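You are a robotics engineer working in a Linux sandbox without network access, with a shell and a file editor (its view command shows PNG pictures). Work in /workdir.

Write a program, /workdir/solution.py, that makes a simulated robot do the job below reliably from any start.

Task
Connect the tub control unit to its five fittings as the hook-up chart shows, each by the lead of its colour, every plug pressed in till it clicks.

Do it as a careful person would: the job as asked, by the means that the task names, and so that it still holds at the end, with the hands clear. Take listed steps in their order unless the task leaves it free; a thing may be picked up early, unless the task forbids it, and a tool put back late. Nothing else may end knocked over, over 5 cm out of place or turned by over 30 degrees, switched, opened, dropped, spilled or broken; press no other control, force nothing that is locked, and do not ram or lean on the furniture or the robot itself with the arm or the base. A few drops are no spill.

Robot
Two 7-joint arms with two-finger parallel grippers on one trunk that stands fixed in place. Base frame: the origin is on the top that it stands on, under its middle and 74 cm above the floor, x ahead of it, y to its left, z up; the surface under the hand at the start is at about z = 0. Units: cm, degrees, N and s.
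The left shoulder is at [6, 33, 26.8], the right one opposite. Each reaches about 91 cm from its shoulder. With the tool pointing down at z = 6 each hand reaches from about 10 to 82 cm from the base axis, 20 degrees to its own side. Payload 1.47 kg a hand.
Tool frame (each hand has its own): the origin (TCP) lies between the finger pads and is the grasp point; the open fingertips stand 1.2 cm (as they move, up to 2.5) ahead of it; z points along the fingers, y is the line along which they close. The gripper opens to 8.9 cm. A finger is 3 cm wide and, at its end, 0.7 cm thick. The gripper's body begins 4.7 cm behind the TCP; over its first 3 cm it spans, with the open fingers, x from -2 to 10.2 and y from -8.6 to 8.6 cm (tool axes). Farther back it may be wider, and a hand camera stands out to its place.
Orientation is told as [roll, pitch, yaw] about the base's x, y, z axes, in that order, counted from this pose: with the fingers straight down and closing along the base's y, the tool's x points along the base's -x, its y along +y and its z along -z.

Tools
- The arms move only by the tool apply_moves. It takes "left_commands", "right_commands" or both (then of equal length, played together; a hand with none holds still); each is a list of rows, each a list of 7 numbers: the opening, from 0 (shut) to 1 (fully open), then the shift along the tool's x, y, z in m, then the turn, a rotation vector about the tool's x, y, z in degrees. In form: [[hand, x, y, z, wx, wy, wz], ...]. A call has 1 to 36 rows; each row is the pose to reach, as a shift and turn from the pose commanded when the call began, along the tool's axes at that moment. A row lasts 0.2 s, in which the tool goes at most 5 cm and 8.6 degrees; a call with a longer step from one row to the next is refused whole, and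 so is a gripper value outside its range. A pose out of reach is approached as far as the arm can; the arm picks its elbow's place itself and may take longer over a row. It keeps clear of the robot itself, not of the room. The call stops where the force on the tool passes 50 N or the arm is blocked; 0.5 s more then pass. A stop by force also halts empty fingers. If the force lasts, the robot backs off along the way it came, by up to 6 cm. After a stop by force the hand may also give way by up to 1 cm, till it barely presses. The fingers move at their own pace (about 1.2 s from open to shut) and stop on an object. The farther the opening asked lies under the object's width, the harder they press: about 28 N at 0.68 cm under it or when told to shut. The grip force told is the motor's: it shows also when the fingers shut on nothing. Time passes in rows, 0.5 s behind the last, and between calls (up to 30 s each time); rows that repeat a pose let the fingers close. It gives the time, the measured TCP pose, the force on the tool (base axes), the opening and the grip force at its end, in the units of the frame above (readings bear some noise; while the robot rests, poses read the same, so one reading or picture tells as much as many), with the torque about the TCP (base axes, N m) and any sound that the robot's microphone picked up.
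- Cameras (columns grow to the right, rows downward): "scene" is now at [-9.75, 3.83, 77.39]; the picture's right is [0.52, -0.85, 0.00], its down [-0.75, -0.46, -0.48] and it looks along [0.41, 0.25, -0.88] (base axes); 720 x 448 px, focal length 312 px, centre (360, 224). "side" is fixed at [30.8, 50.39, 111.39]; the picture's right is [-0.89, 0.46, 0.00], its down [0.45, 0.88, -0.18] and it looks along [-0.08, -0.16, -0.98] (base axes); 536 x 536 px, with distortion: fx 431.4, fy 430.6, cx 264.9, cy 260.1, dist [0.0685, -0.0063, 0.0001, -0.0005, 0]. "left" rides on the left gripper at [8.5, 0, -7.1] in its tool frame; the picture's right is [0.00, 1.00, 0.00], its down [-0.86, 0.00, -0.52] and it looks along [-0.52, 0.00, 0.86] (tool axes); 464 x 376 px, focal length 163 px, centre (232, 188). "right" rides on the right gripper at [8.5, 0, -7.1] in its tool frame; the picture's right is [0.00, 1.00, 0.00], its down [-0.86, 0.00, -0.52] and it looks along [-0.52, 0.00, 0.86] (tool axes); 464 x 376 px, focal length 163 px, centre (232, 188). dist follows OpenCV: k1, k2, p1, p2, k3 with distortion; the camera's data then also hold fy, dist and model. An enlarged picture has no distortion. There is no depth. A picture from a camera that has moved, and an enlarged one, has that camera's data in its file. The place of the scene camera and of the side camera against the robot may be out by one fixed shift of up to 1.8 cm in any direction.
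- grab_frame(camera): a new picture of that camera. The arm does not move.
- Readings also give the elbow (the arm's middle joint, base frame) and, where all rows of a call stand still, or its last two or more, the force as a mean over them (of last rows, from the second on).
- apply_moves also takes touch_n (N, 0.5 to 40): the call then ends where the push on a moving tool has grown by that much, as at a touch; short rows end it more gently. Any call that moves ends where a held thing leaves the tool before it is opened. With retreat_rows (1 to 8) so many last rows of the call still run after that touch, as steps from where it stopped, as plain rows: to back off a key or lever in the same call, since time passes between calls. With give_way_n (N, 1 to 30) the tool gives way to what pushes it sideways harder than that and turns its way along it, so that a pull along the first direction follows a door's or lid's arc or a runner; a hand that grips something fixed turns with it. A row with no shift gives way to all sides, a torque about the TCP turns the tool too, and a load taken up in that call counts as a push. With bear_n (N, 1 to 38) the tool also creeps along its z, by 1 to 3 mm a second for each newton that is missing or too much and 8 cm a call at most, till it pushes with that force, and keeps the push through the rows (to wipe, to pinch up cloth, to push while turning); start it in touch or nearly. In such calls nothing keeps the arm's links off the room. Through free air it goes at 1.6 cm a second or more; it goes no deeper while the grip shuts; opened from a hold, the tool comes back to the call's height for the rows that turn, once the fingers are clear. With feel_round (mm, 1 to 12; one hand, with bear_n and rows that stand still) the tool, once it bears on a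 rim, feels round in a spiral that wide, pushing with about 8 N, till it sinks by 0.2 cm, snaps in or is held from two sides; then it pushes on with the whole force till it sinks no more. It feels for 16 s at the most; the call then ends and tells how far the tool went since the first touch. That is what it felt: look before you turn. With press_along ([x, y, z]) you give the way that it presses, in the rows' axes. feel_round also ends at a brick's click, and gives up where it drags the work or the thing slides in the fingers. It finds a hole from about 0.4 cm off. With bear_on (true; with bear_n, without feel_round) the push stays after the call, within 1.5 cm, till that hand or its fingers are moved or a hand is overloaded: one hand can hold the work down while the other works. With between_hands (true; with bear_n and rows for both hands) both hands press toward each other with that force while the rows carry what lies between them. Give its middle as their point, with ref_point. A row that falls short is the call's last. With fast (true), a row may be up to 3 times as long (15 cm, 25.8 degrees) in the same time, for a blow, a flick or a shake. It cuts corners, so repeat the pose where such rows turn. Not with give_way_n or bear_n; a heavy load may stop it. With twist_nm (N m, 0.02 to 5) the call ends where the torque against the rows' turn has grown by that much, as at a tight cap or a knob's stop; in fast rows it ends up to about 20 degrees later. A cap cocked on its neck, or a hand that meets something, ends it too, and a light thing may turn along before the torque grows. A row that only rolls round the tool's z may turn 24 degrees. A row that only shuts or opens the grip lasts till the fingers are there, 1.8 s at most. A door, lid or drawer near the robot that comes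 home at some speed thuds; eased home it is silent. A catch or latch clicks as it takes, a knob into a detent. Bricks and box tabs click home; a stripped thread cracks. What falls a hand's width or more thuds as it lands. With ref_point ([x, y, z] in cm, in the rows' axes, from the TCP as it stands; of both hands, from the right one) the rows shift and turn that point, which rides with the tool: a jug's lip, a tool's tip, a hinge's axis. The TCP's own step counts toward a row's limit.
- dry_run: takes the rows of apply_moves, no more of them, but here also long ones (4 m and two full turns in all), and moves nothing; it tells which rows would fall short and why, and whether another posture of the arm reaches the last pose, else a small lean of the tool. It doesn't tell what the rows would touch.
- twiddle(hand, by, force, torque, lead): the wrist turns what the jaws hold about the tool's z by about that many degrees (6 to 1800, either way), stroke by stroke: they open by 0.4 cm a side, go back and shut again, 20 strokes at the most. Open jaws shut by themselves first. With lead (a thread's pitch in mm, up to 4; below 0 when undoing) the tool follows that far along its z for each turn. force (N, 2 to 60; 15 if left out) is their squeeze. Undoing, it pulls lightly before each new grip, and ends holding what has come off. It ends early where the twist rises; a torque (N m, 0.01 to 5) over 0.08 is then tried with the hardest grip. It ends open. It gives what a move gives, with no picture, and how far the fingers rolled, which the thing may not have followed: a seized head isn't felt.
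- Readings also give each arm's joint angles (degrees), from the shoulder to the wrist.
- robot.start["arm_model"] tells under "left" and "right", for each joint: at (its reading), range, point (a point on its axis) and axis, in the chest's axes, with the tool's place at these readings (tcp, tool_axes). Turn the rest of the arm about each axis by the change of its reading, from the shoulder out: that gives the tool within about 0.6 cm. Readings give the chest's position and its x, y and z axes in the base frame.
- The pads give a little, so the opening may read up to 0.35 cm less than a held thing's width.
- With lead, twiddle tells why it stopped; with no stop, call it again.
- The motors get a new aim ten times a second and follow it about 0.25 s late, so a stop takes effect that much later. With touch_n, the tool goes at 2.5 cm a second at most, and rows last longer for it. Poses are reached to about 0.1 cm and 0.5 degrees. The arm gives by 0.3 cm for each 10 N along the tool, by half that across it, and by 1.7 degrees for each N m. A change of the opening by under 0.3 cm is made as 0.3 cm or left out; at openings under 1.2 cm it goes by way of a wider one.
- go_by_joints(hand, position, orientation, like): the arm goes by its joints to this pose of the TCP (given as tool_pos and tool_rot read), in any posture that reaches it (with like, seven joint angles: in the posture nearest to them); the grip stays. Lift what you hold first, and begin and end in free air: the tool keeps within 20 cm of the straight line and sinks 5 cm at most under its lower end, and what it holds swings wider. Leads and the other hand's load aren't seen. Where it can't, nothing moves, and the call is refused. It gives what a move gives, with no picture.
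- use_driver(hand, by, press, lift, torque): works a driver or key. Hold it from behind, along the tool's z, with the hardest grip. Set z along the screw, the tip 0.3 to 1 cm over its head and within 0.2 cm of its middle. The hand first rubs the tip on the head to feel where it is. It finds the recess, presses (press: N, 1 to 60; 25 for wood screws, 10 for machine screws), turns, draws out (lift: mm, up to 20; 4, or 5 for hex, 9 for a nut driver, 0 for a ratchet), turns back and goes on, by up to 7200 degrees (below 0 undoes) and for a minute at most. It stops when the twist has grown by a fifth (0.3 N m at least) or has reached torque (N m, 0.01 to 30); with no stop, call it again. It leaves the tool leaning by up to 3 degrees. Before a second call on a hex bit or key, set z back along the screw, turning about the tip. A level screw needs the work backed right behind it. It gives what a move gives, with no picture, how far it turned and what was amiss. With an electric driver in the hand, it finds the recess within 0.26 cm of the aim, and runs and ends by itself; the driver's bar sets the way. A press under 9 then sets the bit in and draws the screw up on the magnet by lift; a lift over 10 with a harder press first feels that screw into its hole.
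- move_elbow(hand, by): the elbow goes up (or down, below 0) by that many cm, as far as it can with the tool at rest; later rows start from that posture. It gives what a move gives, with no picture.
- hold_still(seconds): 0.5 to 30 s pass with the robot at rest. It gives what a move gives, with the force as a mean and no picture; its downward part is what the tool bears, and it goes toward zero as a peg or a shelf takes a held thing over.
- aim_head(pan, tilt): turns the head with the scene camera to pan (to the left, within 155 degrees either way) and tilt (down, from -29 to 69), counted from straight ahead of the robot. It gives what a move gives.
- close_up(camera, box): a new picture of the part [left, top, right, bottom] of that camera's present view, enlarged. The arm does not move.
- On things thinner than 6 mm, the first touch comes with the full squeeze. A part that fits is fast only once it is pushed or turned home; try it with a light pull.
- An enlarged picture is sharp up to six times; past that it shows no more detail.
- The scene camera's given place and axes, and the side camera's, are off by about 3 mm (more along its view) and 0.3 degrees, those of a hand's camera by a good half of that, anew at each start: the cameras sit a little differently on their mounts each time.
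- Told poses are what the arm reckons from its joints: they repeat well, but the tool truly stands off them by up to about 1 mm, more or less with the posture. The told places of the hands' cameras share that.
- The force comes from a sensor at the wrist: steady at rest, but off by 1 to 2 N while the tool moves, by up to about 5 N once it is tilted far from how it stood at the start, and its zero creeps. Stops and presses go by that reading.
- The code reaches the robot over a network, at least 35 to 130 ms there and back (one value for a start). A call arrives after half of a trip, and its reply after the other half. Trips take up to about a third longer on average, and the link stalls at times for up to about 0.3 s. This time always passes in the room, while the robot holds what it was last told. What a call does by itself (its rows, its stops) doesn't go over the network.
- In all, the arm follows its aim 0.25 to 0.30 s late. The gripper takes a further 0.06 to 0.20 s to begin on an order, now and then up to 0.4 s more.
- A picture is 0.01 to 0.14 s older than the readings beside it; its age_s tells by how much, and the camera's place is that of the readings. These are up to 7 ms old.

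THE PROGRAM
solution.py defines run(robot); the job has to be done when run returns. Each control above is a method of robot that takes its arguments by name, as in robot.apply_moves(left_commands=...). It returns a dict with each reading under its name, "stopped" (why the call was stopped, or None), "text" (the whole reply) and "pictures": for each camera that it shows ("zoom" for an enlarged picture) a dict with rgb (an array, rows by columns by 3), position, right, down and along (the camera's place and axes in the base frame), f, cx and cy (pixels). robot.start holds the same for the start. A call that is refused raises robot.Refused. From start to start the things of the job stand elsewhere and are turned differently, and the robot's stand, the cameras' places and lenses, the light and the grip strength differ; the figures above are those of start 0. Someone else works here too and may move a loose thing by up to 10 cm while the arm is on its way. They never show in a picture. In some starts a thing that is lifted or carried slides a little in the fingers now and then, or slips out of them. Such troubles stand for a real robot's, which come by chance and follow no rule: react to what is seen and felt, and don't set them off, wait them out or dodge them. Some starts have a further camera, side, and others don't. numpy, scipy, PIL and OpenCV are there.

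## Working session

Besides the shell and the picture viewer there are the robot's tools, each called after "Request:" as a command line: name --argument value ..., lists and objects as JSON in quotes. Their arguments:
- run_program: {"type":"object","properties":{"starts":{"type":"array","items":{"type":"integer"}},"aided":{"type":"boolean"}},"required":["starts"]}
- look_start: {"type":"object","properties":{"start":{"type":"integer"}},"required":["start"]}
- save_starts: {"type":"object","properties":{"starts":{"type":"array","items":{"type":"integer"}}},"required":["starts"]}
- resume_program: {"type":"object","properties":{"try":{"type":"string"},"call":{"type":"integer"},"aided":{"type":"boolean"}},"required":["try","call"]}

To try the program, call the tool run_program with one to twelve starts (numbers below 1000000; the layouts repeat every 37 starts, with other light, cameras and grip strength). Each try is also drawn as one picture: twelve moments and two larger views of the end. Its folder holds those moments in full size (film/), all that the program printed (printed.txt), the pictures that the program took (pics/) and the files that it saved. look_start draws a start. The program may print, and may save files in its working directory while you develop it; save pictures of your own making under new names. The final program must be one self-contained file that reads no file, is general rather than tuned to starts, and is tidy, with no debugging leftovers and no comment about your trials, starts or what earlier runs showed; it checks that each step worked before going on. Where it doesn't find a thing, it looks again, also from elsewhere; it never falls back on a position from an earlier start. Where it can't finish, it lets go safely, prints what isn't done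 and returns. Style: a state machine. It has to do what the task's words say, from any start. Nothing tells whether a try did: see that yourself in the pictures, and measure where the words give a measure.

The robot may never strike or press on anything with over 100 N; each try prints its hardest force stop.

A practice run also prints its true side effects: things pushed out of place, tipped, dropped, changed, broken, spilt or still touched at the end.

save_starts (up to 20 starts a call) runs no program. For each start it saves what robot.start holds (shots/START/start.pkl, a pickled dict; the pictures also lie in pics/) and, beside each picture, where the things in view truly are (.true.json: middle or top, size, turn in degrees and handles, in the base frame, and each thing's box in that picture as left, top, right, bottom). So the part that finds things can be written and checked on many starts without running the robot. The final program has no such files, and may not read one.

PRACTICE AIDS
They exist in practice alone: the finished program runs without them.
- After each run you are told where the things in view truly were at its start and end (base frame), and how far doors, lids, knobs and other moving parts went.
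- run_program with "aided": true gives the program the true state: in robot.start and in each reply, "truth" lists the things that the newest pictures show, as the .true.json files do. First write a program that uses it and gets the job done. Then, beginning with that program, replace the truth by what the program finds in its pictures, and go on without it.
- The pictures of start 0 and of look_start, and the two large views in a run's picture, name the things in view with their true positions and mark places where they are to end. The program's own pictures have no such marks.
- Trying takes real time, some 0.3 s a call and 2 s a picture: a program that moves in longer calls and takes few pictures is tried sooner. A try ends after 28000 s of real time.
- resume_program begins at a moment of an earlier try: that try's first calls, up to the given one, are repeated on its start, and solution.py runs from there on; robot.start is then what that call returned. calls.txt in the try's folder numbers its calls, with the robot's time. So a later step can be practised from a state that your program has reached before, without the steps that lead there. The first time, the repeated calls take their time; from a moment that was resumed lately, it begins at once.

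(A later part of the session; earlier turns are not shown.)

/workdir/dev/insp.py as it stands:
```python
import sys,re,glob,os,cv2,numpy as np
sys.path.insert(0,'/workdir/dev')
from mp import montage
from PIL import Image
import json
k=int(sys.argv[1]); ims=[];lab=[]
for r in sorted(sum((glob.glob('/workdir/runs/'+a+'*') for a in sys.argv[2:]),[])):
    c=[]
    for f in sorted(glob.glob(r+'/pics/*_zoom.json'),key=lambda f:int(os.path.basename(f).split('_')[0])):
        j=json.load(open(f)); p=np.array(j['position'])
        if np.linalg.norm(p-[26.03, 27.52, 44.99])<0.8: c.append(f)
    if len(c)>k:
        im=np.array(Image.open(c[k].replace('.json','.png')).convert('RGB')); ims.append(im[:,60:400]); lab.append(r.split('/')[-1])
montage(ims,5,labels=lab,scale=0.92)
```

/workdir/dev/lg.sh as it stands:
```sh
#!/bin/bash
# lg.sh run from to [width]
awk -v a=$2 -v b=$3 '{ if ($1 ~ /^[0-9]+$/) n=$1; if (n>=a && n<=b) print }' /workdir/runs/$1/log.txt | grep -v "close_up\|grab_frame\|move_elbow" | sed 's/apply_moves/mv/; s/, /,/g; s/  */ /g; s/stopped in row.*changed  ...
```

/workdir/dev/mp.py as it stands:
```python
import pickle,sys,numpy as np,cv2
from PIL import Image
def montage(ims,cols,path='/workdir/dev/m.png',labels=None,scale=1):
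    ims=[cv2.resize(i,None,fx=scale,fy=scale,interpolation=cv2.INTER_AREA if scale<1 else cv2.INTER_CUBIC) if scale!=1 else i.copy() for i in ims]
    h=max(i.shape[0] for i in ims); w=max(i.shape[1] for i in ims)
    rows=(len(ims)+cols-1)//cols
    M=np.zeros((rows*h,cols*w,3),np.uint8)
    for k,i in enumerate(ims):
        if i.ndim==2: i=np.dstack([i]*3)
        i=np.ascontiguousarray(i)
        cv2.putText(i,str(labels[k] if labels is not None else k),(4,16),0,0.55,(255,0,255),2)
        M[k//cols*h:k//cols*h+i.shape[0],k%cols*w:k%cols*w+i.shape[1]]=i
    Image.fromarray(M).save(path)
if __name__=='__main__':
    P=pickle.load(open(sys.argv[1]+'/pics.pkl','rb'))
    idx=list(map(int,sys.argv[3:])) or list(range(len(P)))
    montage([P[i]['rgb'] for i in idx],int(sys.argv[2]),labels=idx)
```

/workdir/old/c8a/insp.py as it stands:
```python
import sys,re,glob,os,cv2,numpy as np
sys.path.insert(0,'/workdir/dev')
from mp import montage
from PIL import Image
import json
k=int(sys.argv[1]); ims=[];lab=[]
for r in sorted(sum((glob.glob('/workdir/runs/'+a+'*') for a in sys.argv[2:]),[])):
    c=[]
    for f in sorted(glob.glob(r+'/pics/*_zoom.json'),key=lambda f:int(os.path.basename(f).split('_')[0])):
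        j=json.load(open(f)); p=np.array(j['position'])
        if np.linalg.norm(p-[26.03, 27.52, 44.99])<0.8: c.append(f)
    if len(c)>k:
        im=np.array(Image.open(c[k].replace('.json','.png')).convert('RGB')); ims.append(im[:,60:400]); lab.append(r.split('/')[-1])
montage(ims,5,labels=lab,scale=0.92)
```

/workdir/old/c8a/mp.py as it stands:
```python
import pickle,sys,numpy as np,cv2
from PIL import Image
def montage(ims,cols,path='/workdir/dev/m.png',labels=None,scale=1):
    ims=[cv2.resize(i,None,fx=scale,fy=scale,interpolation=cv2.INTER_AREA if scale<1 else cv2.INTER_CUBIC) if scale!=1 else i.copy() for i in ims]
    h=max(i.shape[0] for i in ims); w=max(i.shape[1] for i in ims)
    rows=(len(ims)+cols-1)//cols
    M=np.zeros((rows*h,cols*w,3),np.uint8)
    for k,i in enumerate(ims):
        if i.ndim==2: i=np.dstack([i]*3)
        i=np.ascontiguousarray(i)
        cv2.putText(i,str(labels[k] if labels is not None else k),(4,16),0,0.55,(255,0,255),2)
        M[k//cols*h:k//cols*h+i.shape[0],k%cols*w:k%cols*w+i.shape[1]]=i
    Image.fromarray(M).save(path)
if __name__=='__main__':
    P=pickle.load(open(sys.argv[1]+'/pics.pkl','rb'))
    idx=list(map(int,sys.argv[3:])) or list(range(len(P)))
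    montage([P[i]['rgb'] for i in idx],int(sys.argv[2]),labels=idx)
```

Request:
run_program --starts '[11,34,33,16,20,10,12,19,21,23,25,26]' --aided true

```text
start 11: the program ran to its end; ended at 994 s after 566 calls; force stops 0; side effects: none; picture: runs/038_start11/film.png
truly, at the start (base frame, cm): red lead middle [42.0, 64.2, 0.3]; red plug middle [39.1, 53.7, 0.7], turned -168.0 degrees; red plug middle [45.7, 55.1, 0.7], turned -168.0 degrees; blue lead middle [35.7, 71.0, 0.3]; blue plug middle [31.5, 61.3, 0.8], turned 175.0 degrees; blue plug middle [38.3, 60.7, 0.8], turned 175.0 degrees; yellow lead middle [17.5, 61.8, 0.3]; yellow plug middle [9.0, 55.6, 0.7], turned 145.0 degrees; yellow plug middle [14.6, 51.7, 0.7], turned 145.0 degrees; green lead middle [12.0, -6.9, 0.3]; green plug middle [12.0, 4.6, 0.8], turned -17.0 degrees; green plug middle [18.5, 2.6, 0.8], turned -17.0 degrees; orange lead middle [29.1, -7.1, 0.3]; orange plug middle [23.7, 2.9, 0.8], turned 11.0 degrees; orange plug middle [30.4, 4.2, 0.8], turned 11.0 degrees; hook-up chart middle [62.3, 21.8, 13.4], turned -99.0 degrees
truly, at the end (base frame, cm): red lead middle [19.6, 43.6, 12.8]; red plug middle [29.6, 46.7, 11.5], turned -143.0 degrees; red plug middle [19.9, 34.4, 6.9], turned -65.0 degrees; blue lead middle [19.4, 37.1, 16.0]; blue plug middle [29.8, 37.8, 11.2], turned -179.0 degrees; blue plug middle [20.0, 38.8, 6.7], turned 0.0 degrees; yellow lead middle [22.3, 31.2, 12.7]; yellow plug middle [19.9, 25.6, 6.9], turned -18.0 degrees; yellow plug middle [29.7, 28.8, 11.5], turned -121.0 degrees; green lead middle [18.9, 22.5, 13.4]; green plug middle [30.1, 21.0, 10.6], turned 88.0 degrees; green plug middle [20.3, 30.0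, 6.0], turned -1.0 degrees; orange lead middle [19.0, 14.8, 12.8]; orange plug middle [30.1, 13.3, 10.5], turned 49.0 degrees; orange plug middle [20.3, 21.2, 5.9], turned -22.0 degrees
All five leads are plugged in.
seats 1 -0.04, KEYPAD -0.10, 2 0.03, DRAIN 0.10, 3 0.05, LEVEL 0.08, 4 0.03, LIGHT 0.06, 5 -0.04, HEAT -0.01
END n 566 t 994.3 seated [2, 'DRAIN', 1, 'KEYPAD', 5, 'HEAT', 3, 'LEVEL', 4, 'LIGHT']

start 34: the program ran to its end; ended at 988 s after 557 calls; force stops 0; side effects: none; picture: runs/038_start34/film.png
truly, at the start (base frame, cm): red lead middle [53.0, 60.8, 0.3]; red plug middle [54.3, 50.4, 0.7], turned -154.0 degrees; red plug middle [60.4, 53.4, 0.7], turned -154.0 degrees; blue lead middle [31.0, 64.3, 0.3]; blue plug middle [30.7, 53.7, 0.8], turned -163.0 degrees; blue plug middle [37.2, 55.7, 0.8], turned -163.0 degrees; yellow lead middle [19.4, 67.3, 0.3]; yellow plug middle [14.2, 58.2, 0.7], turned 170.0 degrees; yellow plug middle [20.9, 57.0, 0.7], turned 170.0 degrees; green lead middle [16.1, -11.9, 0.3]; green plug middle [15.2, -0.5, 0.8], turned -13.0 degrees; green plug middle [21.8, -2.0, 0.8], turned -13.0 degrees; orange lead middle [37.6, -8.5, 0.3]; orange plug middle [31.4, 1.1, 0.8], turned 16.0 degrees; orange plug middle [37.9, 2.9, 0.8], turned 16.0 degrees; hook-up chart middle [59.1, 16.7, 13.4], turned -109.0 degrees
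truly, at the end (base frame, cm): red lead middle [19.3, 43.6, 13.0]; red plug middle [29.7, 46.7, 11.4], turned -136.0 degrees; red plug middle [19.9, 34.4, 6.9], turned -43.0 degrees; blue lead middle [21.2, 34.7, 12.5]; blue plug middle [29.7, 37.8, 11.2], turned -180.0 degrees; blue plug middle [19.9, 38.8, 6.7], turned 0.0 degrees; yellow lead middle [22.2, 31.3, 13.3]; yellow plug middle [19.9, 25.6, 7.0], turned -15.0 degrees; yellow plug middle [29.7, 28.8, 11.5], turned -124.0 degrees; green lead middle [19.0, 22.5, 13.5]; green plug middle [30.0, 21.0, 10.6], turned 87.0 degrees; green plug middle [20.3, 30.0, 5.9], turned 0.0 degrees; orange lead middle [19.1, 15.1, 12.5]; orange plug middle [30.1, 13.3, 10.5], turned 11.0 degrees; orange plug middle [20.3, 21.2, 6.0], turned -16.0 degrees; hook-up chart middle [59.1, 16.7, 13.4], turned -109.0 degrees
Setback in "plug_port": a pose was out of reach
All five leads are plugged in.
seats 1 0.00, KEYPAD -0.06, 2 0.03, DRAIN -0.03, 3 -0.04, LEVEL 0.12, 4 0.12, LIGHT 0.06, 5 0.05, HEAT -0.01
END n 557 t 988.4 seated [2, 'DRAIN', 1, 'KEYPAD', 5, 'HEAT', 3, 'LEVEL', 4, 'LIGHT']

start 33: the program ran to its end; ended at 995 s after 552 calls; force stops 0; side effects: none; picture: runs/038_start33/film.png
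truly, at the start (base frame, cm): red lead middle [42.2, 68.0, 0.4]; red plug middle [41.7, 57.5, 0.8], turned -164.0 degrees; red plug middle [48.2, 59.4, 0.7], turned -164.0 degrees; blue lead middle [42.1, 58.4, 0.3]; blue plug middle [41.4, 47.8, 0.8], turned -165.0 degrees; blue plug middle [48.0, 49.6, 0.8], turned -165.0 degrees; yellow lead middle [11.8, 65.7, 0.3]; yellow plug middle [12.1, 55.2, 0.7], turned -159.0 degrees; yellow plug middle [18.5, 57.6, 0.7], turned -159.0 degrees; green lead middle [19.3, -7.1, 0.3]; green plug middle [15.2, 3.6, 0.8], turned 3.0 degrees; green plug middle [22.0, 4.0, 0.8], turned 3.0 degrees; orange lead middle [43.7, -8.6, 0.3]; orange plug middle [38.2, 1.4, 0.8], turned 12.0 degrees; orange plug middle [44.9, 2.8, 0.8], turned 12.0 degrees; hook-up chart middle [59.0, 22.6, 13.4], turned -87.0 degrees
truly, at the end (base frame, cm): red lead middle [19.0, 43.0, 13.9]; red plug middle [29.7, 46.7, 11.4], turned -133.0 degrees; red plug middle [19.8, 34.4, 6.9], turned -45.0 degrees; blue lead middle [19.5, 37.0, 16.4]; blue plug middle [29.7, 37.7, 11.3], turned -180.0 degrees; blue plug middle [19.9, 38.8, 6.8], turned 0.0 degrees; yellow lead middle [22.3, 31.2, 12.8]; yellow plug middle [19.8, 25.6, 7.0], turned -17.0 degrees; yellow plug middle [29.7, 28.8, 11.5], turned -121.0 degrees; green lead middle [19.1, 22.4, 13.4]; green plug middle [30.1, 21.0, 10.5], turned 87.0 degrees; green plug middle [20.3, 30.0, 6.0], turned 2.0 degrees; orange lead middle [18.7, 15.7, 13.2]; orange plug middle [20.3, 21.2, 6.0], turned 133.0 degrees; orange plug middle [30.1, 13.3, 10.6], turned -172.0 degrees; hook-up chart middle [59.0, 22.6, 13.4], turned -87.0 degrees
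All five leads are plugged in.
seats 1 0.09, KEYPAD 0.03, 2 0.08, DRAIN -0.03, 3 0.05, LEVEL -0.01, 4 0.17, LIGHT 0.06, 5 0.05, HEAT 0.08
END n 552 t 994.9 seated [2, 'DRAIN', 1, 'KEYPAD', 5, 'HEAT', 3, 'LEVEL', 4, 'LIGHT']

start 16: the program ran to its end; ended at 1199 s after 665 calls; force stops 0; side effects: none; picture: runs/038_start16/film.png
truly, at the start (base frame, cm): red lead middle [49.0, 60.1, 0.3]; red plug middle [41.3, 53.0, 0.7], turned 151.0 degrees; red plug middle [47.3, 49.7, 0.7], turned 151.0 degrees; blue lead middle [35.0, 73.6, 0.3]; blue plug middle [31.3, 63.7, 0.8], turned 179.0 degrees; blue plug middle [38.1, 63.4, 0.8], turned 178.0 degrees; yellow lead middle [29.7, 62.4, 0.3]; yellow plug middle [28.7, 55.1, 0.7], turned 162.0 degrees; yellow plug middle [35.1, 53.0, 0.7], turned 161.0 degrees; green lead middle [24.8, -13.9, 0.5]; green plug middle [19.9, -2.4, 0.7], turned 9.0 degrees; green plug middle [26.7, -3.8, 0.7], turned 12.0 degrees; orange lead middle [32.9, -14.0, 0.4]; orange plug middle [33.8, -3.4, 0.8], turned -26.0 degrees; orange plug middle [40.3, -4.5, 0.8], turned -23.0 degrees; hook-up chart middle [59.3, 22.1, 13.4], turned -81.0 degrees
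truly, at the end (base frame, cm): red lead middle [25.2, 41.8, 11.0]; red plug middle [19.9, 34.4, 6.9], turned -106.0 degrees; red plug middle [29.7, 46.7, 11.4], turned 110.0 degrees; blue lead middle [23.3, 37.7, 11.5]; blue plug middle [20.0, 38.8, 6.7], turned -180.0 degrees; blue plug middle [29.8, 37.8, 11.2], turned 180.0 degrees; yellow lead middle [21.8, 29.3, 11.6]; yellow plug middle [19.9, 25.6, 6.8], turned -20.0 degrees; yellow plug middle [29.7, 28.8, 11.4], turned -97.0 degrees; green lead middle [18.9, 22.7, 14.3]; green plug middle [30.1, 21.0, 10.6], turned 71.0 degrees; green plug middle [20.3, 30.0, 5.9], turned -31.0 degrees; orange lead middle [22.9, 17.3, 10.6]; orange plug middle [20.3, 21.2, 5.9], turned -16.0 degrees; orange plug middle [30.1, 13.3, 10.6], turned 22.0 degrees; hook-up chart middle [59.3, 22.1, 13.4], turned -81.0 degrees
Setback in "take": slipped (made)
Setback in "take": slipped (made)
Setback in "take": slipped (made)
Setback in "pick": the fingers met something on the way down
Setback in "pick": the fingers met something on the way down
Setback in "pick": the plug is not where it was
Setback in "take": the plug hangs awkwardly
All five leads are plugged in.
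seats 1 -0.04, KEYPAD -0.10, 2 0.03, DRAIN -0.03, 3 -0.04, LEVEL 0.08, 4 -0.06, LIGHT -0.03, 5 -0.04, HEAT 0.08
END n 665 t 1198.9 seated [2, 'DRAIN', 1, 'KEYPAD', 5, 'HEAT', 3, 'LEVEL', 4, 'LIGHT']

start 20: the program ran to its end; ended at 1275 s after 625 calls; force stops 0; side effects: none; picture: runs/038_start20/film.png
truly, at the start (base frame, cm): red lead middle [48.9, 69.0, 0.3]; red plug middle [46.8, 58.8, 0.7], turned -173.0 degrees; red plug middle [53.5, 59.6, 0.7], turned -173.0 degrees; blue lead middle [35.3, 67.8, 0.3]; blue plug middle [30.8, 58.1, 0.8], turned 174.0 degrees; blue plug middle [37.6, 57.5, 0.8], turned 174.0 degrees; yellow lead middle [14.8, 70.8, 0.3]; yellow plug middle [15.3, 60.3, 0.7], turned -158.0 degrees; yellow plug middle [21.6, 62.8, 0.7], turned -158.0 degrees; green lead middle [11.6, -7.8, 0.3]; green plug middle [15.2, 3.1, 0.8], turned -35.0 degrees; green plug middle [20.7, -0.9, 0.8], turned -35.0 degrees; orange lead middle [36.6, -12.0, 0.3]; orange plug middle [36.1, -0.6, 0.8], turned -14.0 degrees; orange plug middle [42.6, -2.3, 0.8], turned -14.0 degrees; hook-up chart middle [57.4, 31.7, 13.4], turned -75.0 degrees
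truly, at the end (base frame, cm): red lead middle [20.3, 42.2, 10.5]; red plug middle [19.9, 34.3, 7.0], turned -116.0 degrees; red plug middle [29.6, 46.7, 11.4], turned 43.0 degrees; blue lead middle [25.7, 41.7, 13.6]; blue plug middle [20.0, 38.8, 6.7], turned 0.0 degrees; blue plug middle [29.8, 37.8, 11.2], turned 180.0 degrees; yellow lead middle [22.6, 31.4, 12.9]; yellow plug middle [19.9, 25.6, 6.9], turned -5.0 degrees; yellow plug middle [29.7, 28.7, 11.4], turned -128.0 degrees; green lead middle [19.3, 23.1, 12.1]; green plug middle [20.3, 30.0, 5.9], turned -40.0 degrees; green plug middle [30.1, 21.0, 10.5], turned 111.0 degrees; orange lead middle [21.0, 15.9, 10.8]; orange plug middle [20.3, 21.2, 5.9], turned -41.0 degrees; orange plug middle [30.1, 13.3, 10.6], turned 45.0 degrees
Setback in "take": made
Setback in "take": made
Setback in "take": made
Setback in "take": made
Setback in "take": made
Setback in "take": made
Setback in "take": made
Setback in "take": made
Setback in "take": made
Setback in "take": made
All five leads are plugged in.
seats 1 -0.04, KEYPAD -0.10, 2 0.12, DRAIN 0.01, 3 -0.04, LEVEL -0.01, 4 0.03, LIGHT -0.03, 5 -0.04, HEAT 0.08
END n 625 t 1275.0 seated [2, 'DRAIN', 1, 'KEYPAD', 5, 'HEAT', 3, 'LEVEL', 4, 'LIGHT']

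start 10: the program ran to its end; ended at 981 s after 557 calls; force stops 0; side effects: none; picture: runs/038_start10/film.png
truly, at the start (base frame, cm): red lead middle [33.9, 76.1, 0.4]; red plug middle [33.4, 65.7, 0.8], turned -164.0 degrees; red plug middle [39.9, 67.5, 0.7], turned -164.0 degrees; blue lead middle [32.0, 65.8, 0.3]; blue plug middle [30.0, 55.4, 0.8], turned -172.0 degrees; blue plug middle [36.8, 56.4, 0.8], turned -172.0 degrees; yellow lead middle [5.7, 54.6, 0.3]; yellow plug middle [8.0, 44.4, 0.7], turned -149.0 degrees; yellow plug middle [13.8, 47.9, 0.7], turned -149.0 degrees; green lead middle [16.7, -11.7, 0.3]; green plug middle [14.4, -0.4, 0.8], turned -6.0 degrees; green plug middle [21.2, -1.1, 0.8], turned -6.0 degrees; orange lead middle [32.1, -9.0, 0.3]; orange plug middle [32.2, 2.4, 0.8], turned -18.0 degrees; orange plug middle [38.7, 0.3, 0.8], turned -18.0 degrees
truly, at the end (base frame, cm): red lead middle [19.0, 43.0, 13.9]; red plug middle [29.7, 46.7, 11.5], turned -133.0 degrees; red plug middle [19.9, 34.4, 6.9], turned -46.0 degrees; blue lead middle [19.7, 35.6, 15.1]; blue plug middle [29.8, 37.8, 11.2], turned -180.0 degrees; blue plug middle [19.9, 38.8, 6.8], turned 0.0 degrees; yellow lead middle [22.0, 30.9, 13.0]; yellow plug middle [19.9, 25.6, 6.9], turned -13.0 degrees; yellow plug middle [29.7, 28.7, 11.4], turned -124.0 degrees; green lead middle [19.0, 22.5, 13.4]; green plug middle [30.1, 21.0, 10.6], turned 87.0 degrees; green plug middle [20.3, 30.0, 6.0], turned 1.0 degrees; orange lead middle [19.1, 15.0, 12.5]; orange plug middle [30.1, 13.3, 10.5], turned 14.0 degrees; orange plug middle [20.3, 21.2, 6.0], turned -17.0 degrees
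All five leads are plugged in.
seats 1 0.09, KEYPAD -0.10, 2 0.03, DRAIN 0.06, 3 0.05, LEVEL 0.08, 4 0.03, LIGHT -0.03, 5 0.05, HEAT -0.01
END n 557 t 980.6 seated [2, 'DRAIN', 1, 'KEYPAD', 5, 'HEAT', 3, 'LEVEL', 4, 'LIGHT']

start 12: the program ran to its end; ended at 997 s after 568 calls; force stops 0; side effects: none; picture: runs/038_start12/film.png
truly, at the start (base frame, cm): red lead middle [44.1, 68.5, 0.3]; red plug middle [39.0, 59.3, 0.7], turned 171.0 degrees; red plug middle [45.9, 58.2, 0.8], turned 170.0 degrees; blue lead middle [44.1, 58.5, 0.3]; blue plug middle [43.0, 48.0, 0.8], turned -167.0 degrees; blue plug middle [49.6, 49.5, 0.8], turned -167.0 degrees; yellow lead middle [11.4, 64.9, 0.3]; yellow plug middle [6.9, 55.4, 0.7], turned 174.0 degrees; yellow plug middle [13.7, 54.7, 0.7], turned 174.0 degrees; green lead middle [10.6, -6.3, 0.3]; green plug middle [10.0, 5.1, 0.8], turned -14.0 degrees; green plug middle [16.5, 3.5, 0.8], turned -14.0 degrees; orange lead middle [33.1, -10.5, 0.3]; orange plug middle [31.4, 0.8, 0.8], turned -9.0 degrees; orange plug middle [38.1, -0.3, 0.8], turned -9.0 degrees; hook-up chart middle [57.2, 18.5, 13.4], turned -78.0 degrees
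truly, at the end (base frame, cm): red lead middle [24.7, 41.6, 11.1]; red plug middle [19.8, 34.4, 6.9], turned -52.0 degrees; red plug middle [29.7, 46.7, 11.4], turned -163.0 degrees; blue lead middle [19.5, 37.2, 16.3]; blue plug middle [29.7, 37.7, 11.2], turned -180.0 degrees; blue plug middle [20.0, 38.8, 6.8], turned 0.0 degrees; yellow lead middle [22.4, 31.2, 12.5]; yellow plug middle [19.9, 25.6, 6.9], turned -21.0 degrees; yellow plug middle [29.7, 28.8, 11.4], turned -118.0 degrees; green lead middle [19.0, 22.4, 13.0]; green plug middle [30.1, 21.0, 10.5], turned 88.0 degrees; green plug middle [20.3, 30.0, 5.9], turned 2.0 degrees; orange lead middle [22.2, 16.3, 10.9]; orange plug middle [20.3, 21.2, 5.9], turned -47.0 degrees; orange plug middle [30.1, 13.3, 10.5], turned 0.0 degrees; hook-up chart middle [57.2, 18.5, 13.4], turned -78.0 degrees
Setback in "plug_port": a pose was out of reach
All five leads are plugged in.
seats 1 0.05, KEYPAD -0.06, 2 0.08, DRAIN -0.03, 3 -0.04, LEVEL -0.01, 4 0.03, LIGHT -0.03, 5 -0.04, HEAT -0.01
END n 568 t 997.1 seated [2, 'DRAIN', 1, 'KEYPAD', 5, 'HEAT', 3, 'LEVEL', 4, 'LIGHT']

start 19: the program ran to its end; ended at 1018 s after 562 calls; force stops 0; side effects: none; picture: runs/038_start19/film.png
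truly, at the start (base frame, cm): red lead middle [53.2, 70.2, 0.3]; red plug middle [45.4, 63.2, 0.7], turned 151.0 degrees; red plug middle [51.4, 59.9, 0.7], turned 151.0 degrees; blue lead middle [32.3, 66.6, 0.3]; blue plug middle [30.0, 56.2, 0.8], turned -173.0 degrees; blue plug middle [36.7, 57.0, 0.8], turned -174.0 degrees; yellow lead middle [23.5, 69.4, 0.3]; yellow plug middle [15.9, 62.3, 0.7], turned 152.0 degrees; yellow plug middle [21.9, 59.0, 0.7], turned 152.0 degrees; green lead middle [27.2, -13.1, 0.3]; green plug middle [23.4, -2.2, 0.8], turned 2.0 degrees; green plug middle [30.2, -2.0, 0.8], turned 2.0 degrees; orange lead middle [38.2, -10.6, 0.3]; orange plug middle [35.4, 0.5, 0.8], turned -3.0 degrees; orange plug middle [42.2, 0.1, 0.8], turned -3.0 degrees; hook-up chart middle [60.0, 29.1, 13.4], turned -82.0 degrees
truly, at the end (base frame, cm): red lead middle [24.7, 42.3, 11.0]; red plug middle [19.8, 34.4, 6.9], turned -39.0 degrees; red plug middle [29.6, 46.7, 11.4], turned -175.0 degrees; blue lead middle [19.8, 36.1, 15.6]; blue plug middle [29.8, 37.8, 11.3], turned -180.0 degrees; blue plug middle [20.0, 38.8, 6.7], turned 0.0 degrees; yellow lead middle [22.3, 31.4, 13.2]; yellow plug middle [19.9, 25.6, 6.9], turned -13.0 degrees; yellow plug middle [29.6, 28.8, 11.4], turned -127.0 degrees; green lead middle [19.1, 22.4, 13.2]; green plug middle [30.1, 21.0, 10.5], turned 86.0 degrees; green plug middle [20.3, 30.0, 6.0], turned 1.0 degrees; orange lead middle [19.1, 15.1, 12.2]; orange plug middle [30.1, 13.3, 10.6], turned 10.0 degrees; orange plug middle [20.3, 21.2, 5.9], turned -12.0 degrees
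All five leads are plugged in.
seats 1 -0.04, KEYPAD -0.01, 2 0.08, DRAIN 0.01, 3 0.05, LEVEL -0.01, 4 0.03, LIGHT 0.01, 5 -0.04, HEAT 0.08
END n 562 t 1018.2 seated [2, 'DRAIN', 1, 'KEYPAD', 5, 'HEAT', 3, 'LEVEL', 4, 'LIGHT']

start 21: the program ran to its end; ended at 1011 s after 565 calls; force stops 0; side effects: none; picture: runs/038_start21/film.png
truly, at the start (base frame, cm): red lead middle [48.6, 59.6, 0.3]; red plug middle [44.6, 49.9, 0.7], turned 177.0 degrees; red plug middle [51.4, 49.5, 0.7], turned 177.0 degrees; blue lead middle [35.4, 72.9, 0.3]; blue plug middle [30.2, 63.6, 0.8], turned 169.0 degrees; blue plug middle [36.9, 62.4, 0.8], turned 169.0 degrees; yellow lead middle [11.5, 65.9, 0.3]; yellow plug middle [13.5, 55.6, 0.7], turned -150.0 degrees; yellow plug middle [19.4, 59.0, 0.7], turned -150.0 degrees; green lead middle [26.6, -10.6, 0.3]; green plug middle [19.7, -1.4, 0.8], turned 19.0 degrees; green plug middle [26.1, 0.9, 0.8], turned 19.0 degrees; orange lead middle [42.3, -9.4, 0.3]; orange plug middle [34.2, -1.4, 0.8], turned 28.0 degrees; orange plug middle [40.2, 1.8, 0.8], turned 28.0 degrees; hook-up chart middle [58.2, 22.7, 13.4], turned -81.0 degrees
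truly, at the end (base frame, cm): red lead middle [19.0, 42.4, 14.4]; red plug middle [29.6, 46.7, 11.5], turned -132.0 degrees; red plug middle [19.9, 34.4, 6.9], turned -44.0 degrees; blue lead middle [25.5, 41.6, 14.2]; blue plug middle [20.0, 38.8, 6.7], turned 1.0 degrees; blue plug middle [29.8, 37.8, 11.2], turned -179.0 degrees; yellow lead middle [19.5, 25.6, 16.6]; yellow plug middle [29.7, 28.7, 11.5], turned -97.0 degrees; yellow plug middle [19.9, 25.6, 6.8], turned -12.0 degrees; green lead middle [19.1, 22.5, 13.5]; green plug middle [30.1, 21.0, 10.5], turned 89.0 degrees; green plug middle [20.3, 30.0, 5.9], turned 2.0 degrees; orange lead middle [18.8, 15.6, 13.4]; orange plug middle [20.3, 21.2, 6.0], turned 134.0 degrees; orange plug middle [30.1, 13.3, 10.5], turned -173.0 degrees; hook-up chart middle [58.2, 22.7, 13.4], turned -81.0 degrees
All five leads are plugged in.
seats 1 -0.04, KEYPAD -0.10, 2 0.03, DRAIN 0.10, 3 -0.04, LEVEL -0.01, 4 -0.06, LIGHT 0.06, 5 0.05, HEAT -0.01
END n 565 t 1011.4 seated [2, 'DRAIN', 1, 'KEYPAD', 5, 'HEAT', 3, 'LEVEL', 4, 'LIGHT']

start 23: the program ran to its end; ended at 1028 s after 571 calls; force stops 0; side effects: none; picture: runs/038_start23/film.png
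truly, at the start (base frame, cm): red lead middle [40.7, 63.1, 0.3]; red plug middle [42.4, 52.8, 0.7], turned -152.0 degrees; red plug middle [48.4, 56.0, 0.7], turned -152.0 degrees; blue lead middle [26.0, 73.5, 0.3]; blue plug middle [23.1, 63.3, 0.8], turned -177.0 degrees; blue plug middle [29.9, 63.7, 0.8], turned -177.0 degrees; yellow lead middle [10.8, 59.9, 0.3]; yellow plug middle [8.2, 49.7, 0.7], turned -176.0 degrees; yellow plug middle [15.0, 50.2, 0.7], turned -176.0 degrees; green lead middle [28.0, -12.8, 0.3]; green plug middle [23.1, -2.4, 0.8], turned 8.0 degrees; green plug middle [29.8, -1.5, 0.8], turned 8.0 degrees; orange lead middle [43.0, -4.8, 0.3]; orange plug middle [45.6, 6.3, 0.8], turned -30.0 degrees; orange plug middle [51.4, 2.9, 0.8], turned -30.0 degrees
truly, at the end (base frame, cm): red lead middle [19.2, 42.1, 14.9]; red plug middle [29.7, 46.6, 11.4], turned -120.0 degrees; red plug middle [19.9, 34.5, 6.9], turned -47.0 degrees; blue lead middle [19.4, 37.4, 16.2]; blue plug middle [29.8, 37.8, 11.3], turned 180.0 degrees; blue plug middle [20.0, 38.8, 6.7], turned 0.0 degrees; yellow lead middle [22.2, 30.9, 13.0]; yellow plug middle [19.9, 25.6, 6.9], turned -19.0 degrees; yellow plug middle [29.7, 28.7, 11.4], turned -120.0 degrees; green lead middle [19.1, 22.4, 13.1]; green plug middle [30.1, 21.0, 10.5], turned 90.0 degrees; green plug middle [20.3, 30.0, 5.9], turned 1.0 degrees; orange lead middle [21.1, 15.8, 10.8]; orange plug middle [20.3, 21.2, 5.9], turned -40.0 degrees; orange plug middle [30.1, 13.3, 10.5], turned 45.0 degrees
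All five leads are plugged in.
seats 1 -0.04, KEYPAD -0.01, 2 0.03, DRAIN -0.03, 3 -0.04, LEVEL -0.01, 4 0.03, LIGHT -0.03, 5 -0.04, HEAT -0.01
END n 571 t 1028.1 seated [2, 'DRAIN', 1, 'KEYPAD', 5, 'HEAT', 3, 'LEVEL', 4, 'LIGHT']

start 25: the program ran to its end; ended at 1040 s after 590 calls; force stops 0; side effects: none; picture: runs/038_start25/film.png
truly, at the start (base frame, cm): red lead middle [50.0, 69.4, 0.3]; red plug middle [42.5, 62.1, 0.7], turned 153.0 degrees; red plug middle [48.5, 59.0, 0.7], turned 153.0 degrees; blue lead middle [36.0, 68.0, 0.3]; blue plug middle [30.5, 58.9, 0.8], turned 168.0 degrees; blue plug middle [37.2, 57.5, 0.8], turned 168.0 degrees; yellow lead middle [24.7, 66.5, 0.3]; yellow plug middle [17.7, 58.5, 0.7], turned 158.0 degrees; yellow plug middle [24.0, 56.0, 0.7], turned 158.0 degrees; green lead middle [25.6, -10.9, 0.3]; green plug middle [23.3, 0.4, 0.8], turned -6.0 degrees; green plug middle [30.1, -0.3, 0.8], turned -6.0 degrees; orange lead middle [40.1, -12.4, 0.3]; orange plug middle [35.4, -2.0, 0.8], turned 7.0 degrees; orange plug middle [42.2, -1.2, 0.8], turned 7.0 degrees; hook-up chart middle [59.6, 19.6, 13.4], turned -100.0 degrees
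truly, at the end (base frame, cm): red lead middle [24.1, 42.2, 11.3]; red plug middle [20.0, 34.4, 6.9], turned -52.0 degrees; red plug middle [29.7, 46.7, 11.4], turned -162.0 degrees; blue lead middle [25.5, 41.6, 13.1]; blue plug middle [20.0, 38.8, 6.7], turned 0.0 degrees; blue plug middle [29.8, 37.8, 11.2], turned -180.0 degrees; yellow lead middle [22.5, 31.3, 12.8]; yellow plug middle [19.9, 25.6, 7.0], turned -18.0 degrees; yellow plug middle [29.7, 28.8, 11.4], turned -126.0 degrees; green lead middle [19.1, 22.5, 13.5]; green plug middle [30.1, 21.0, 10.6], turned 74.0 degrees; green plug middle [20.3, 30.0, 5.9], turned 3.0 degrees; orange lead middle [19.0, 14.9, 13.3]; orange plug middle [30.1, 13.3, 10.5], turned 49.0 degrees; orange plug middle [20.3, 21.2, 6.0], turned -21.0 degrees; hook-up chart middle [59.6, 19.6, 13.4], turned -100.0 degrees
Setback in "take": the plug hangs awkwardly
All five leads are plugged in.
seats 1 -0.04, KEYPAD -0.10, 2 -0.01, DRAIN -0.03, 3 -0.04, LEVEL 0.08, 4 0.12, LIGHT -0.03, 5 0.05, HEAT -0.01
END n 590 t 1040.2 seated [2, 'DRAIN', 1, 'KEYPAD', 5, 'HEAT', 3, 'LEVEL', 4, 'LIGHT']

start 26: the program ran to its end; ended at 1050 s after 551 calls; force stops 0; side effects: none; picture: runs/038_start26/film.png
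truly, at the start (base frame, cm): red lead middle [51.9, 70.2, 0.3]; red plug middle [44.2, 63.1, 0.7], turned 151.0 degrees; red plug middle [50.2, 59.8, 0.7], turned 151.0 degrees; blue lead middle [35.4, 71.7, 0.3]; blue plug middle [30.3, 62.4, 0.8], turned 170.0 degrees; blue plug middle [37.0, 61.3, 0.8], turned 170.0 degrees; yellow lead middle [17.9, 63.5, 0.3]; yellow plug middle [9.9, 56.7, 0.7], turned 149.0 degrees; yellow plug middle [15.7, 53.2, 0.7], turned 149.0 degrees; green lead middle [14.8, -9.4, 0.3]; green plug middle [13.5, 2.0, 0.8], turned -11.0 degrees; green plug middle [20.2, 0.7, 0.8], turned -11.0 degrees; orange lead middle [38.0, -9.0, 0.3]; orange plug middle [37.0, 2.4, 0.8], turned -12.0 degrees; orange plug middle [43.7, 0.9, 0.8], turned -12.0 degrees; hook-up chart middle [63.1, 21.3, 13.4], turned -96.0 degrees
truly, at the end (base frame, cm): red lead middle [24.9, 41.6, 11.0]; red plug middle [19.9, 34.4, 6.9], turned -49.0 degrees; red plug middle [29.7, 46.7, 11.4], turned -165.0 degrees; blue lead middle [25.4, 41.7, 14.1]; blue plug middle [20.0, 38.8, 6.7], turned 0.0 degrees; blue plug middle [29.7, 37.8, 11.3], turned 180.0 degrees; yellow lead middle [22.4, 31.1, 13.3]; yellow plug middle [19.9, 25.6, 6.9], turned -19.0 degrees; yellow plug middle [29.7, 28.7, 11.5], turned -117.0 degrees; green lead middle [19.0, 22.5, 13.2]; green plug middle [30.1, 21.0, 10.5], turned 87.0 degrees; green plug middle [20.3, 30.0, 6.0], turned 2.0 degrees; orange lead middle [20.9, 15.9, 10.8]; orange plug middle [20.3, 21.2, 6.0], turned -43.0 degrees; orange plug middle [30.1, 13.3, 10.5], turned 47.0 degrees
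All five leads are plugged in.
seats 1 -0.04, KEYPAD 0.03, 2 0.03, DRAIN -0.03, 3 0.05, LEVEL -0.01, 4 0.03, LIGHT 0.06, 5 0.05, HEAT -0.01
END n 551 t 1049.6 seated [2, 'DRAIN', 1, 'KEYPAD', 5, 'HEAT', 3, 'LEVEL', 4, 'LIGHT']
```

```bash
cd /workdir; for r in 34 12; do n=$(grep -B0 -A1 "SETBACK a pose" runs/038_start$r/log.txt | tail -1 | sed 's/.*\[\([0-9]*\) .*/\1/'); echo "== $r $n"; grep -B0 -A1 "SETBACK a pose" runs/038_start$r/log.txt | tail -1; bash dev/lg.sh 038_start$r $((n-9)) $((n+9)) 250 | grep -v "# fit"; done; python3 dev/insp.py 2 038
```

```text
== 34 295
   # [295 t522 r1311] recover orange
289 dry_run every row is in reach
290 mv t514.7 | r n17 p[40.73,-7.71,17.11] F[0.2,-0.6,-0.2] w4.96 q[28,26,-1,93,15,98,45] 
291 mv t516.8 | r n6 p[36.93,-6.85,16.72] F[0.3,-0.6,0.2] w4.96 q[24,21,7,102,14,94,48] 
292 mv t518.6 | r n2 p[36.93,-6.86,16.71] F[0.4,-0.6,0.3] w1.47 q[24,21,7,102,14,94,48] 
 # [293 t519 r1303] plug_port orange
294 mv t520.8 | l n12 p[40.21,-2.84,41.16] F[-0.3,0.6,-0.1] w1.47 q[42,4,9,83,-10,92,75] | r n12 p[36.78,-8.38,19.28] F[0.2,-0.6,0.1] w1.47 q[15,13,13,109,17,90,51] left: row 2 (row 2: the arm would meet the other arm; short by 1.0 cm and 3.0 degrees
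295 hold_still t521.9 
 # SETBACK a pose was out of reach
 # [295 t522 r1311] recover orange
 # [295 t522 r1311] plug_port orange
296 mv t524.5 | l n10 p[34.53,5.16,29.41] F[0.3,0.1,-0.5] w1.47 q[28,6,-1,103,27,102,41] | r n10 p[36.3,-14.5,29.37] F[0.3,-0.5,0.2] w1.47 q[4,-14,3,126,36,90,55] 
299 mv t528.3 | l n7 p[34.53,19.39,29.35] F[0.2,0.6,-0.2] w1.47 q[20,-3,-8,112,17,107,26] | r n7 p[36.34,-0.26,29.32] F[0.6,-0.0,0.2] w1.47 q[13,-6,14,119,42,78,69] 
302 mv t533.1 | l n12 p[18.42,21.0,17.6] F[-0.2,0.6,-0.2] w1.47 q[38,-26,4,150,2,89,12] | r n12 p[20.85,4.67,22.28] F[0.4,-0.2,0.1] w1.47 q[24,-24,26,146,60,58,74] 
== 12 302
   # [302 t515 r1266] recover orange
296 dry_run every row is in reach
297 mv t508.0 | r n20 p[39.94,-5.68,15.66] F[-0.6,1.2,-0.5] w4.96 q[4,37,39,88,-7,101,52] 
298 mv t510.3 | r n6 p[36.11,-5.87,15.16] F[-0.8,1.0,-0.0] w4.96 q[-13,44,63,98,-16,98,65] the right wrist leant on something,up to 9 N
299 mv t512.0 | r n2 p[36.02,-5.86,15.11] F[-0.5,1.1,0.0] w1.48 q[-13,44,63,98,-16,98,64] the right wrist leant on something,up to 8 N
 # [300 t512 r1258] plug_port orange
301 mv t513.5 | l n15 p[41.03,-3.71,42.72] F[0.6,-0.9,-0.2] w1.48 q[50,5,5,81,-16,91,78] | r n15 p[35.9,-6.36,16.29] F[-0.3,1.0,-0.5] w1.48 q[-19,41,67,102,-15,95,67] left: row 1 (row 1: the arm would meet the other arm; short by 0.8 cm and 3.0 degre
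302 hold_still t514.6 
 # SETBACK a pose was out of reach
 # [302 t515 r1266] recover orange
 # [302 t515 r1266] plug_port orange
303 mv t518.0 | l n14 p[34.5,5.12,29.37] F[0.4,-0.6,-0.2] w1.48 q[33,6,-6,102,27,102,41] | r n14 p[36.39,-14.46,29.43] F[-0.5,0.7,-0.4] w1.48 q[-96,38,119,128,8,77,83] 
306 mv t522.2 | l n7 p[34.51,19.4,29.38] F[0.3,-0.3,-0.4] w1.48 q[24,-3,-13,112,17,107,27] | r n7 p[36.3,-0.32,29.31] F[-0.8,1.3,-0.4] w1.48 q[-123,7,152,120,38,74,71] 
309 mv t527.1 | l n12 p[18.47,20.89,17.52] F[0.3,-0.7,-0.3] w1.48 q[42,-25,0,150,1,89,14] | r n12 p[20.89,4.68,22.38] F[-0.9,1.0,-0.7] w1.48 q[-96,25,152,149,38,41,90] 
```

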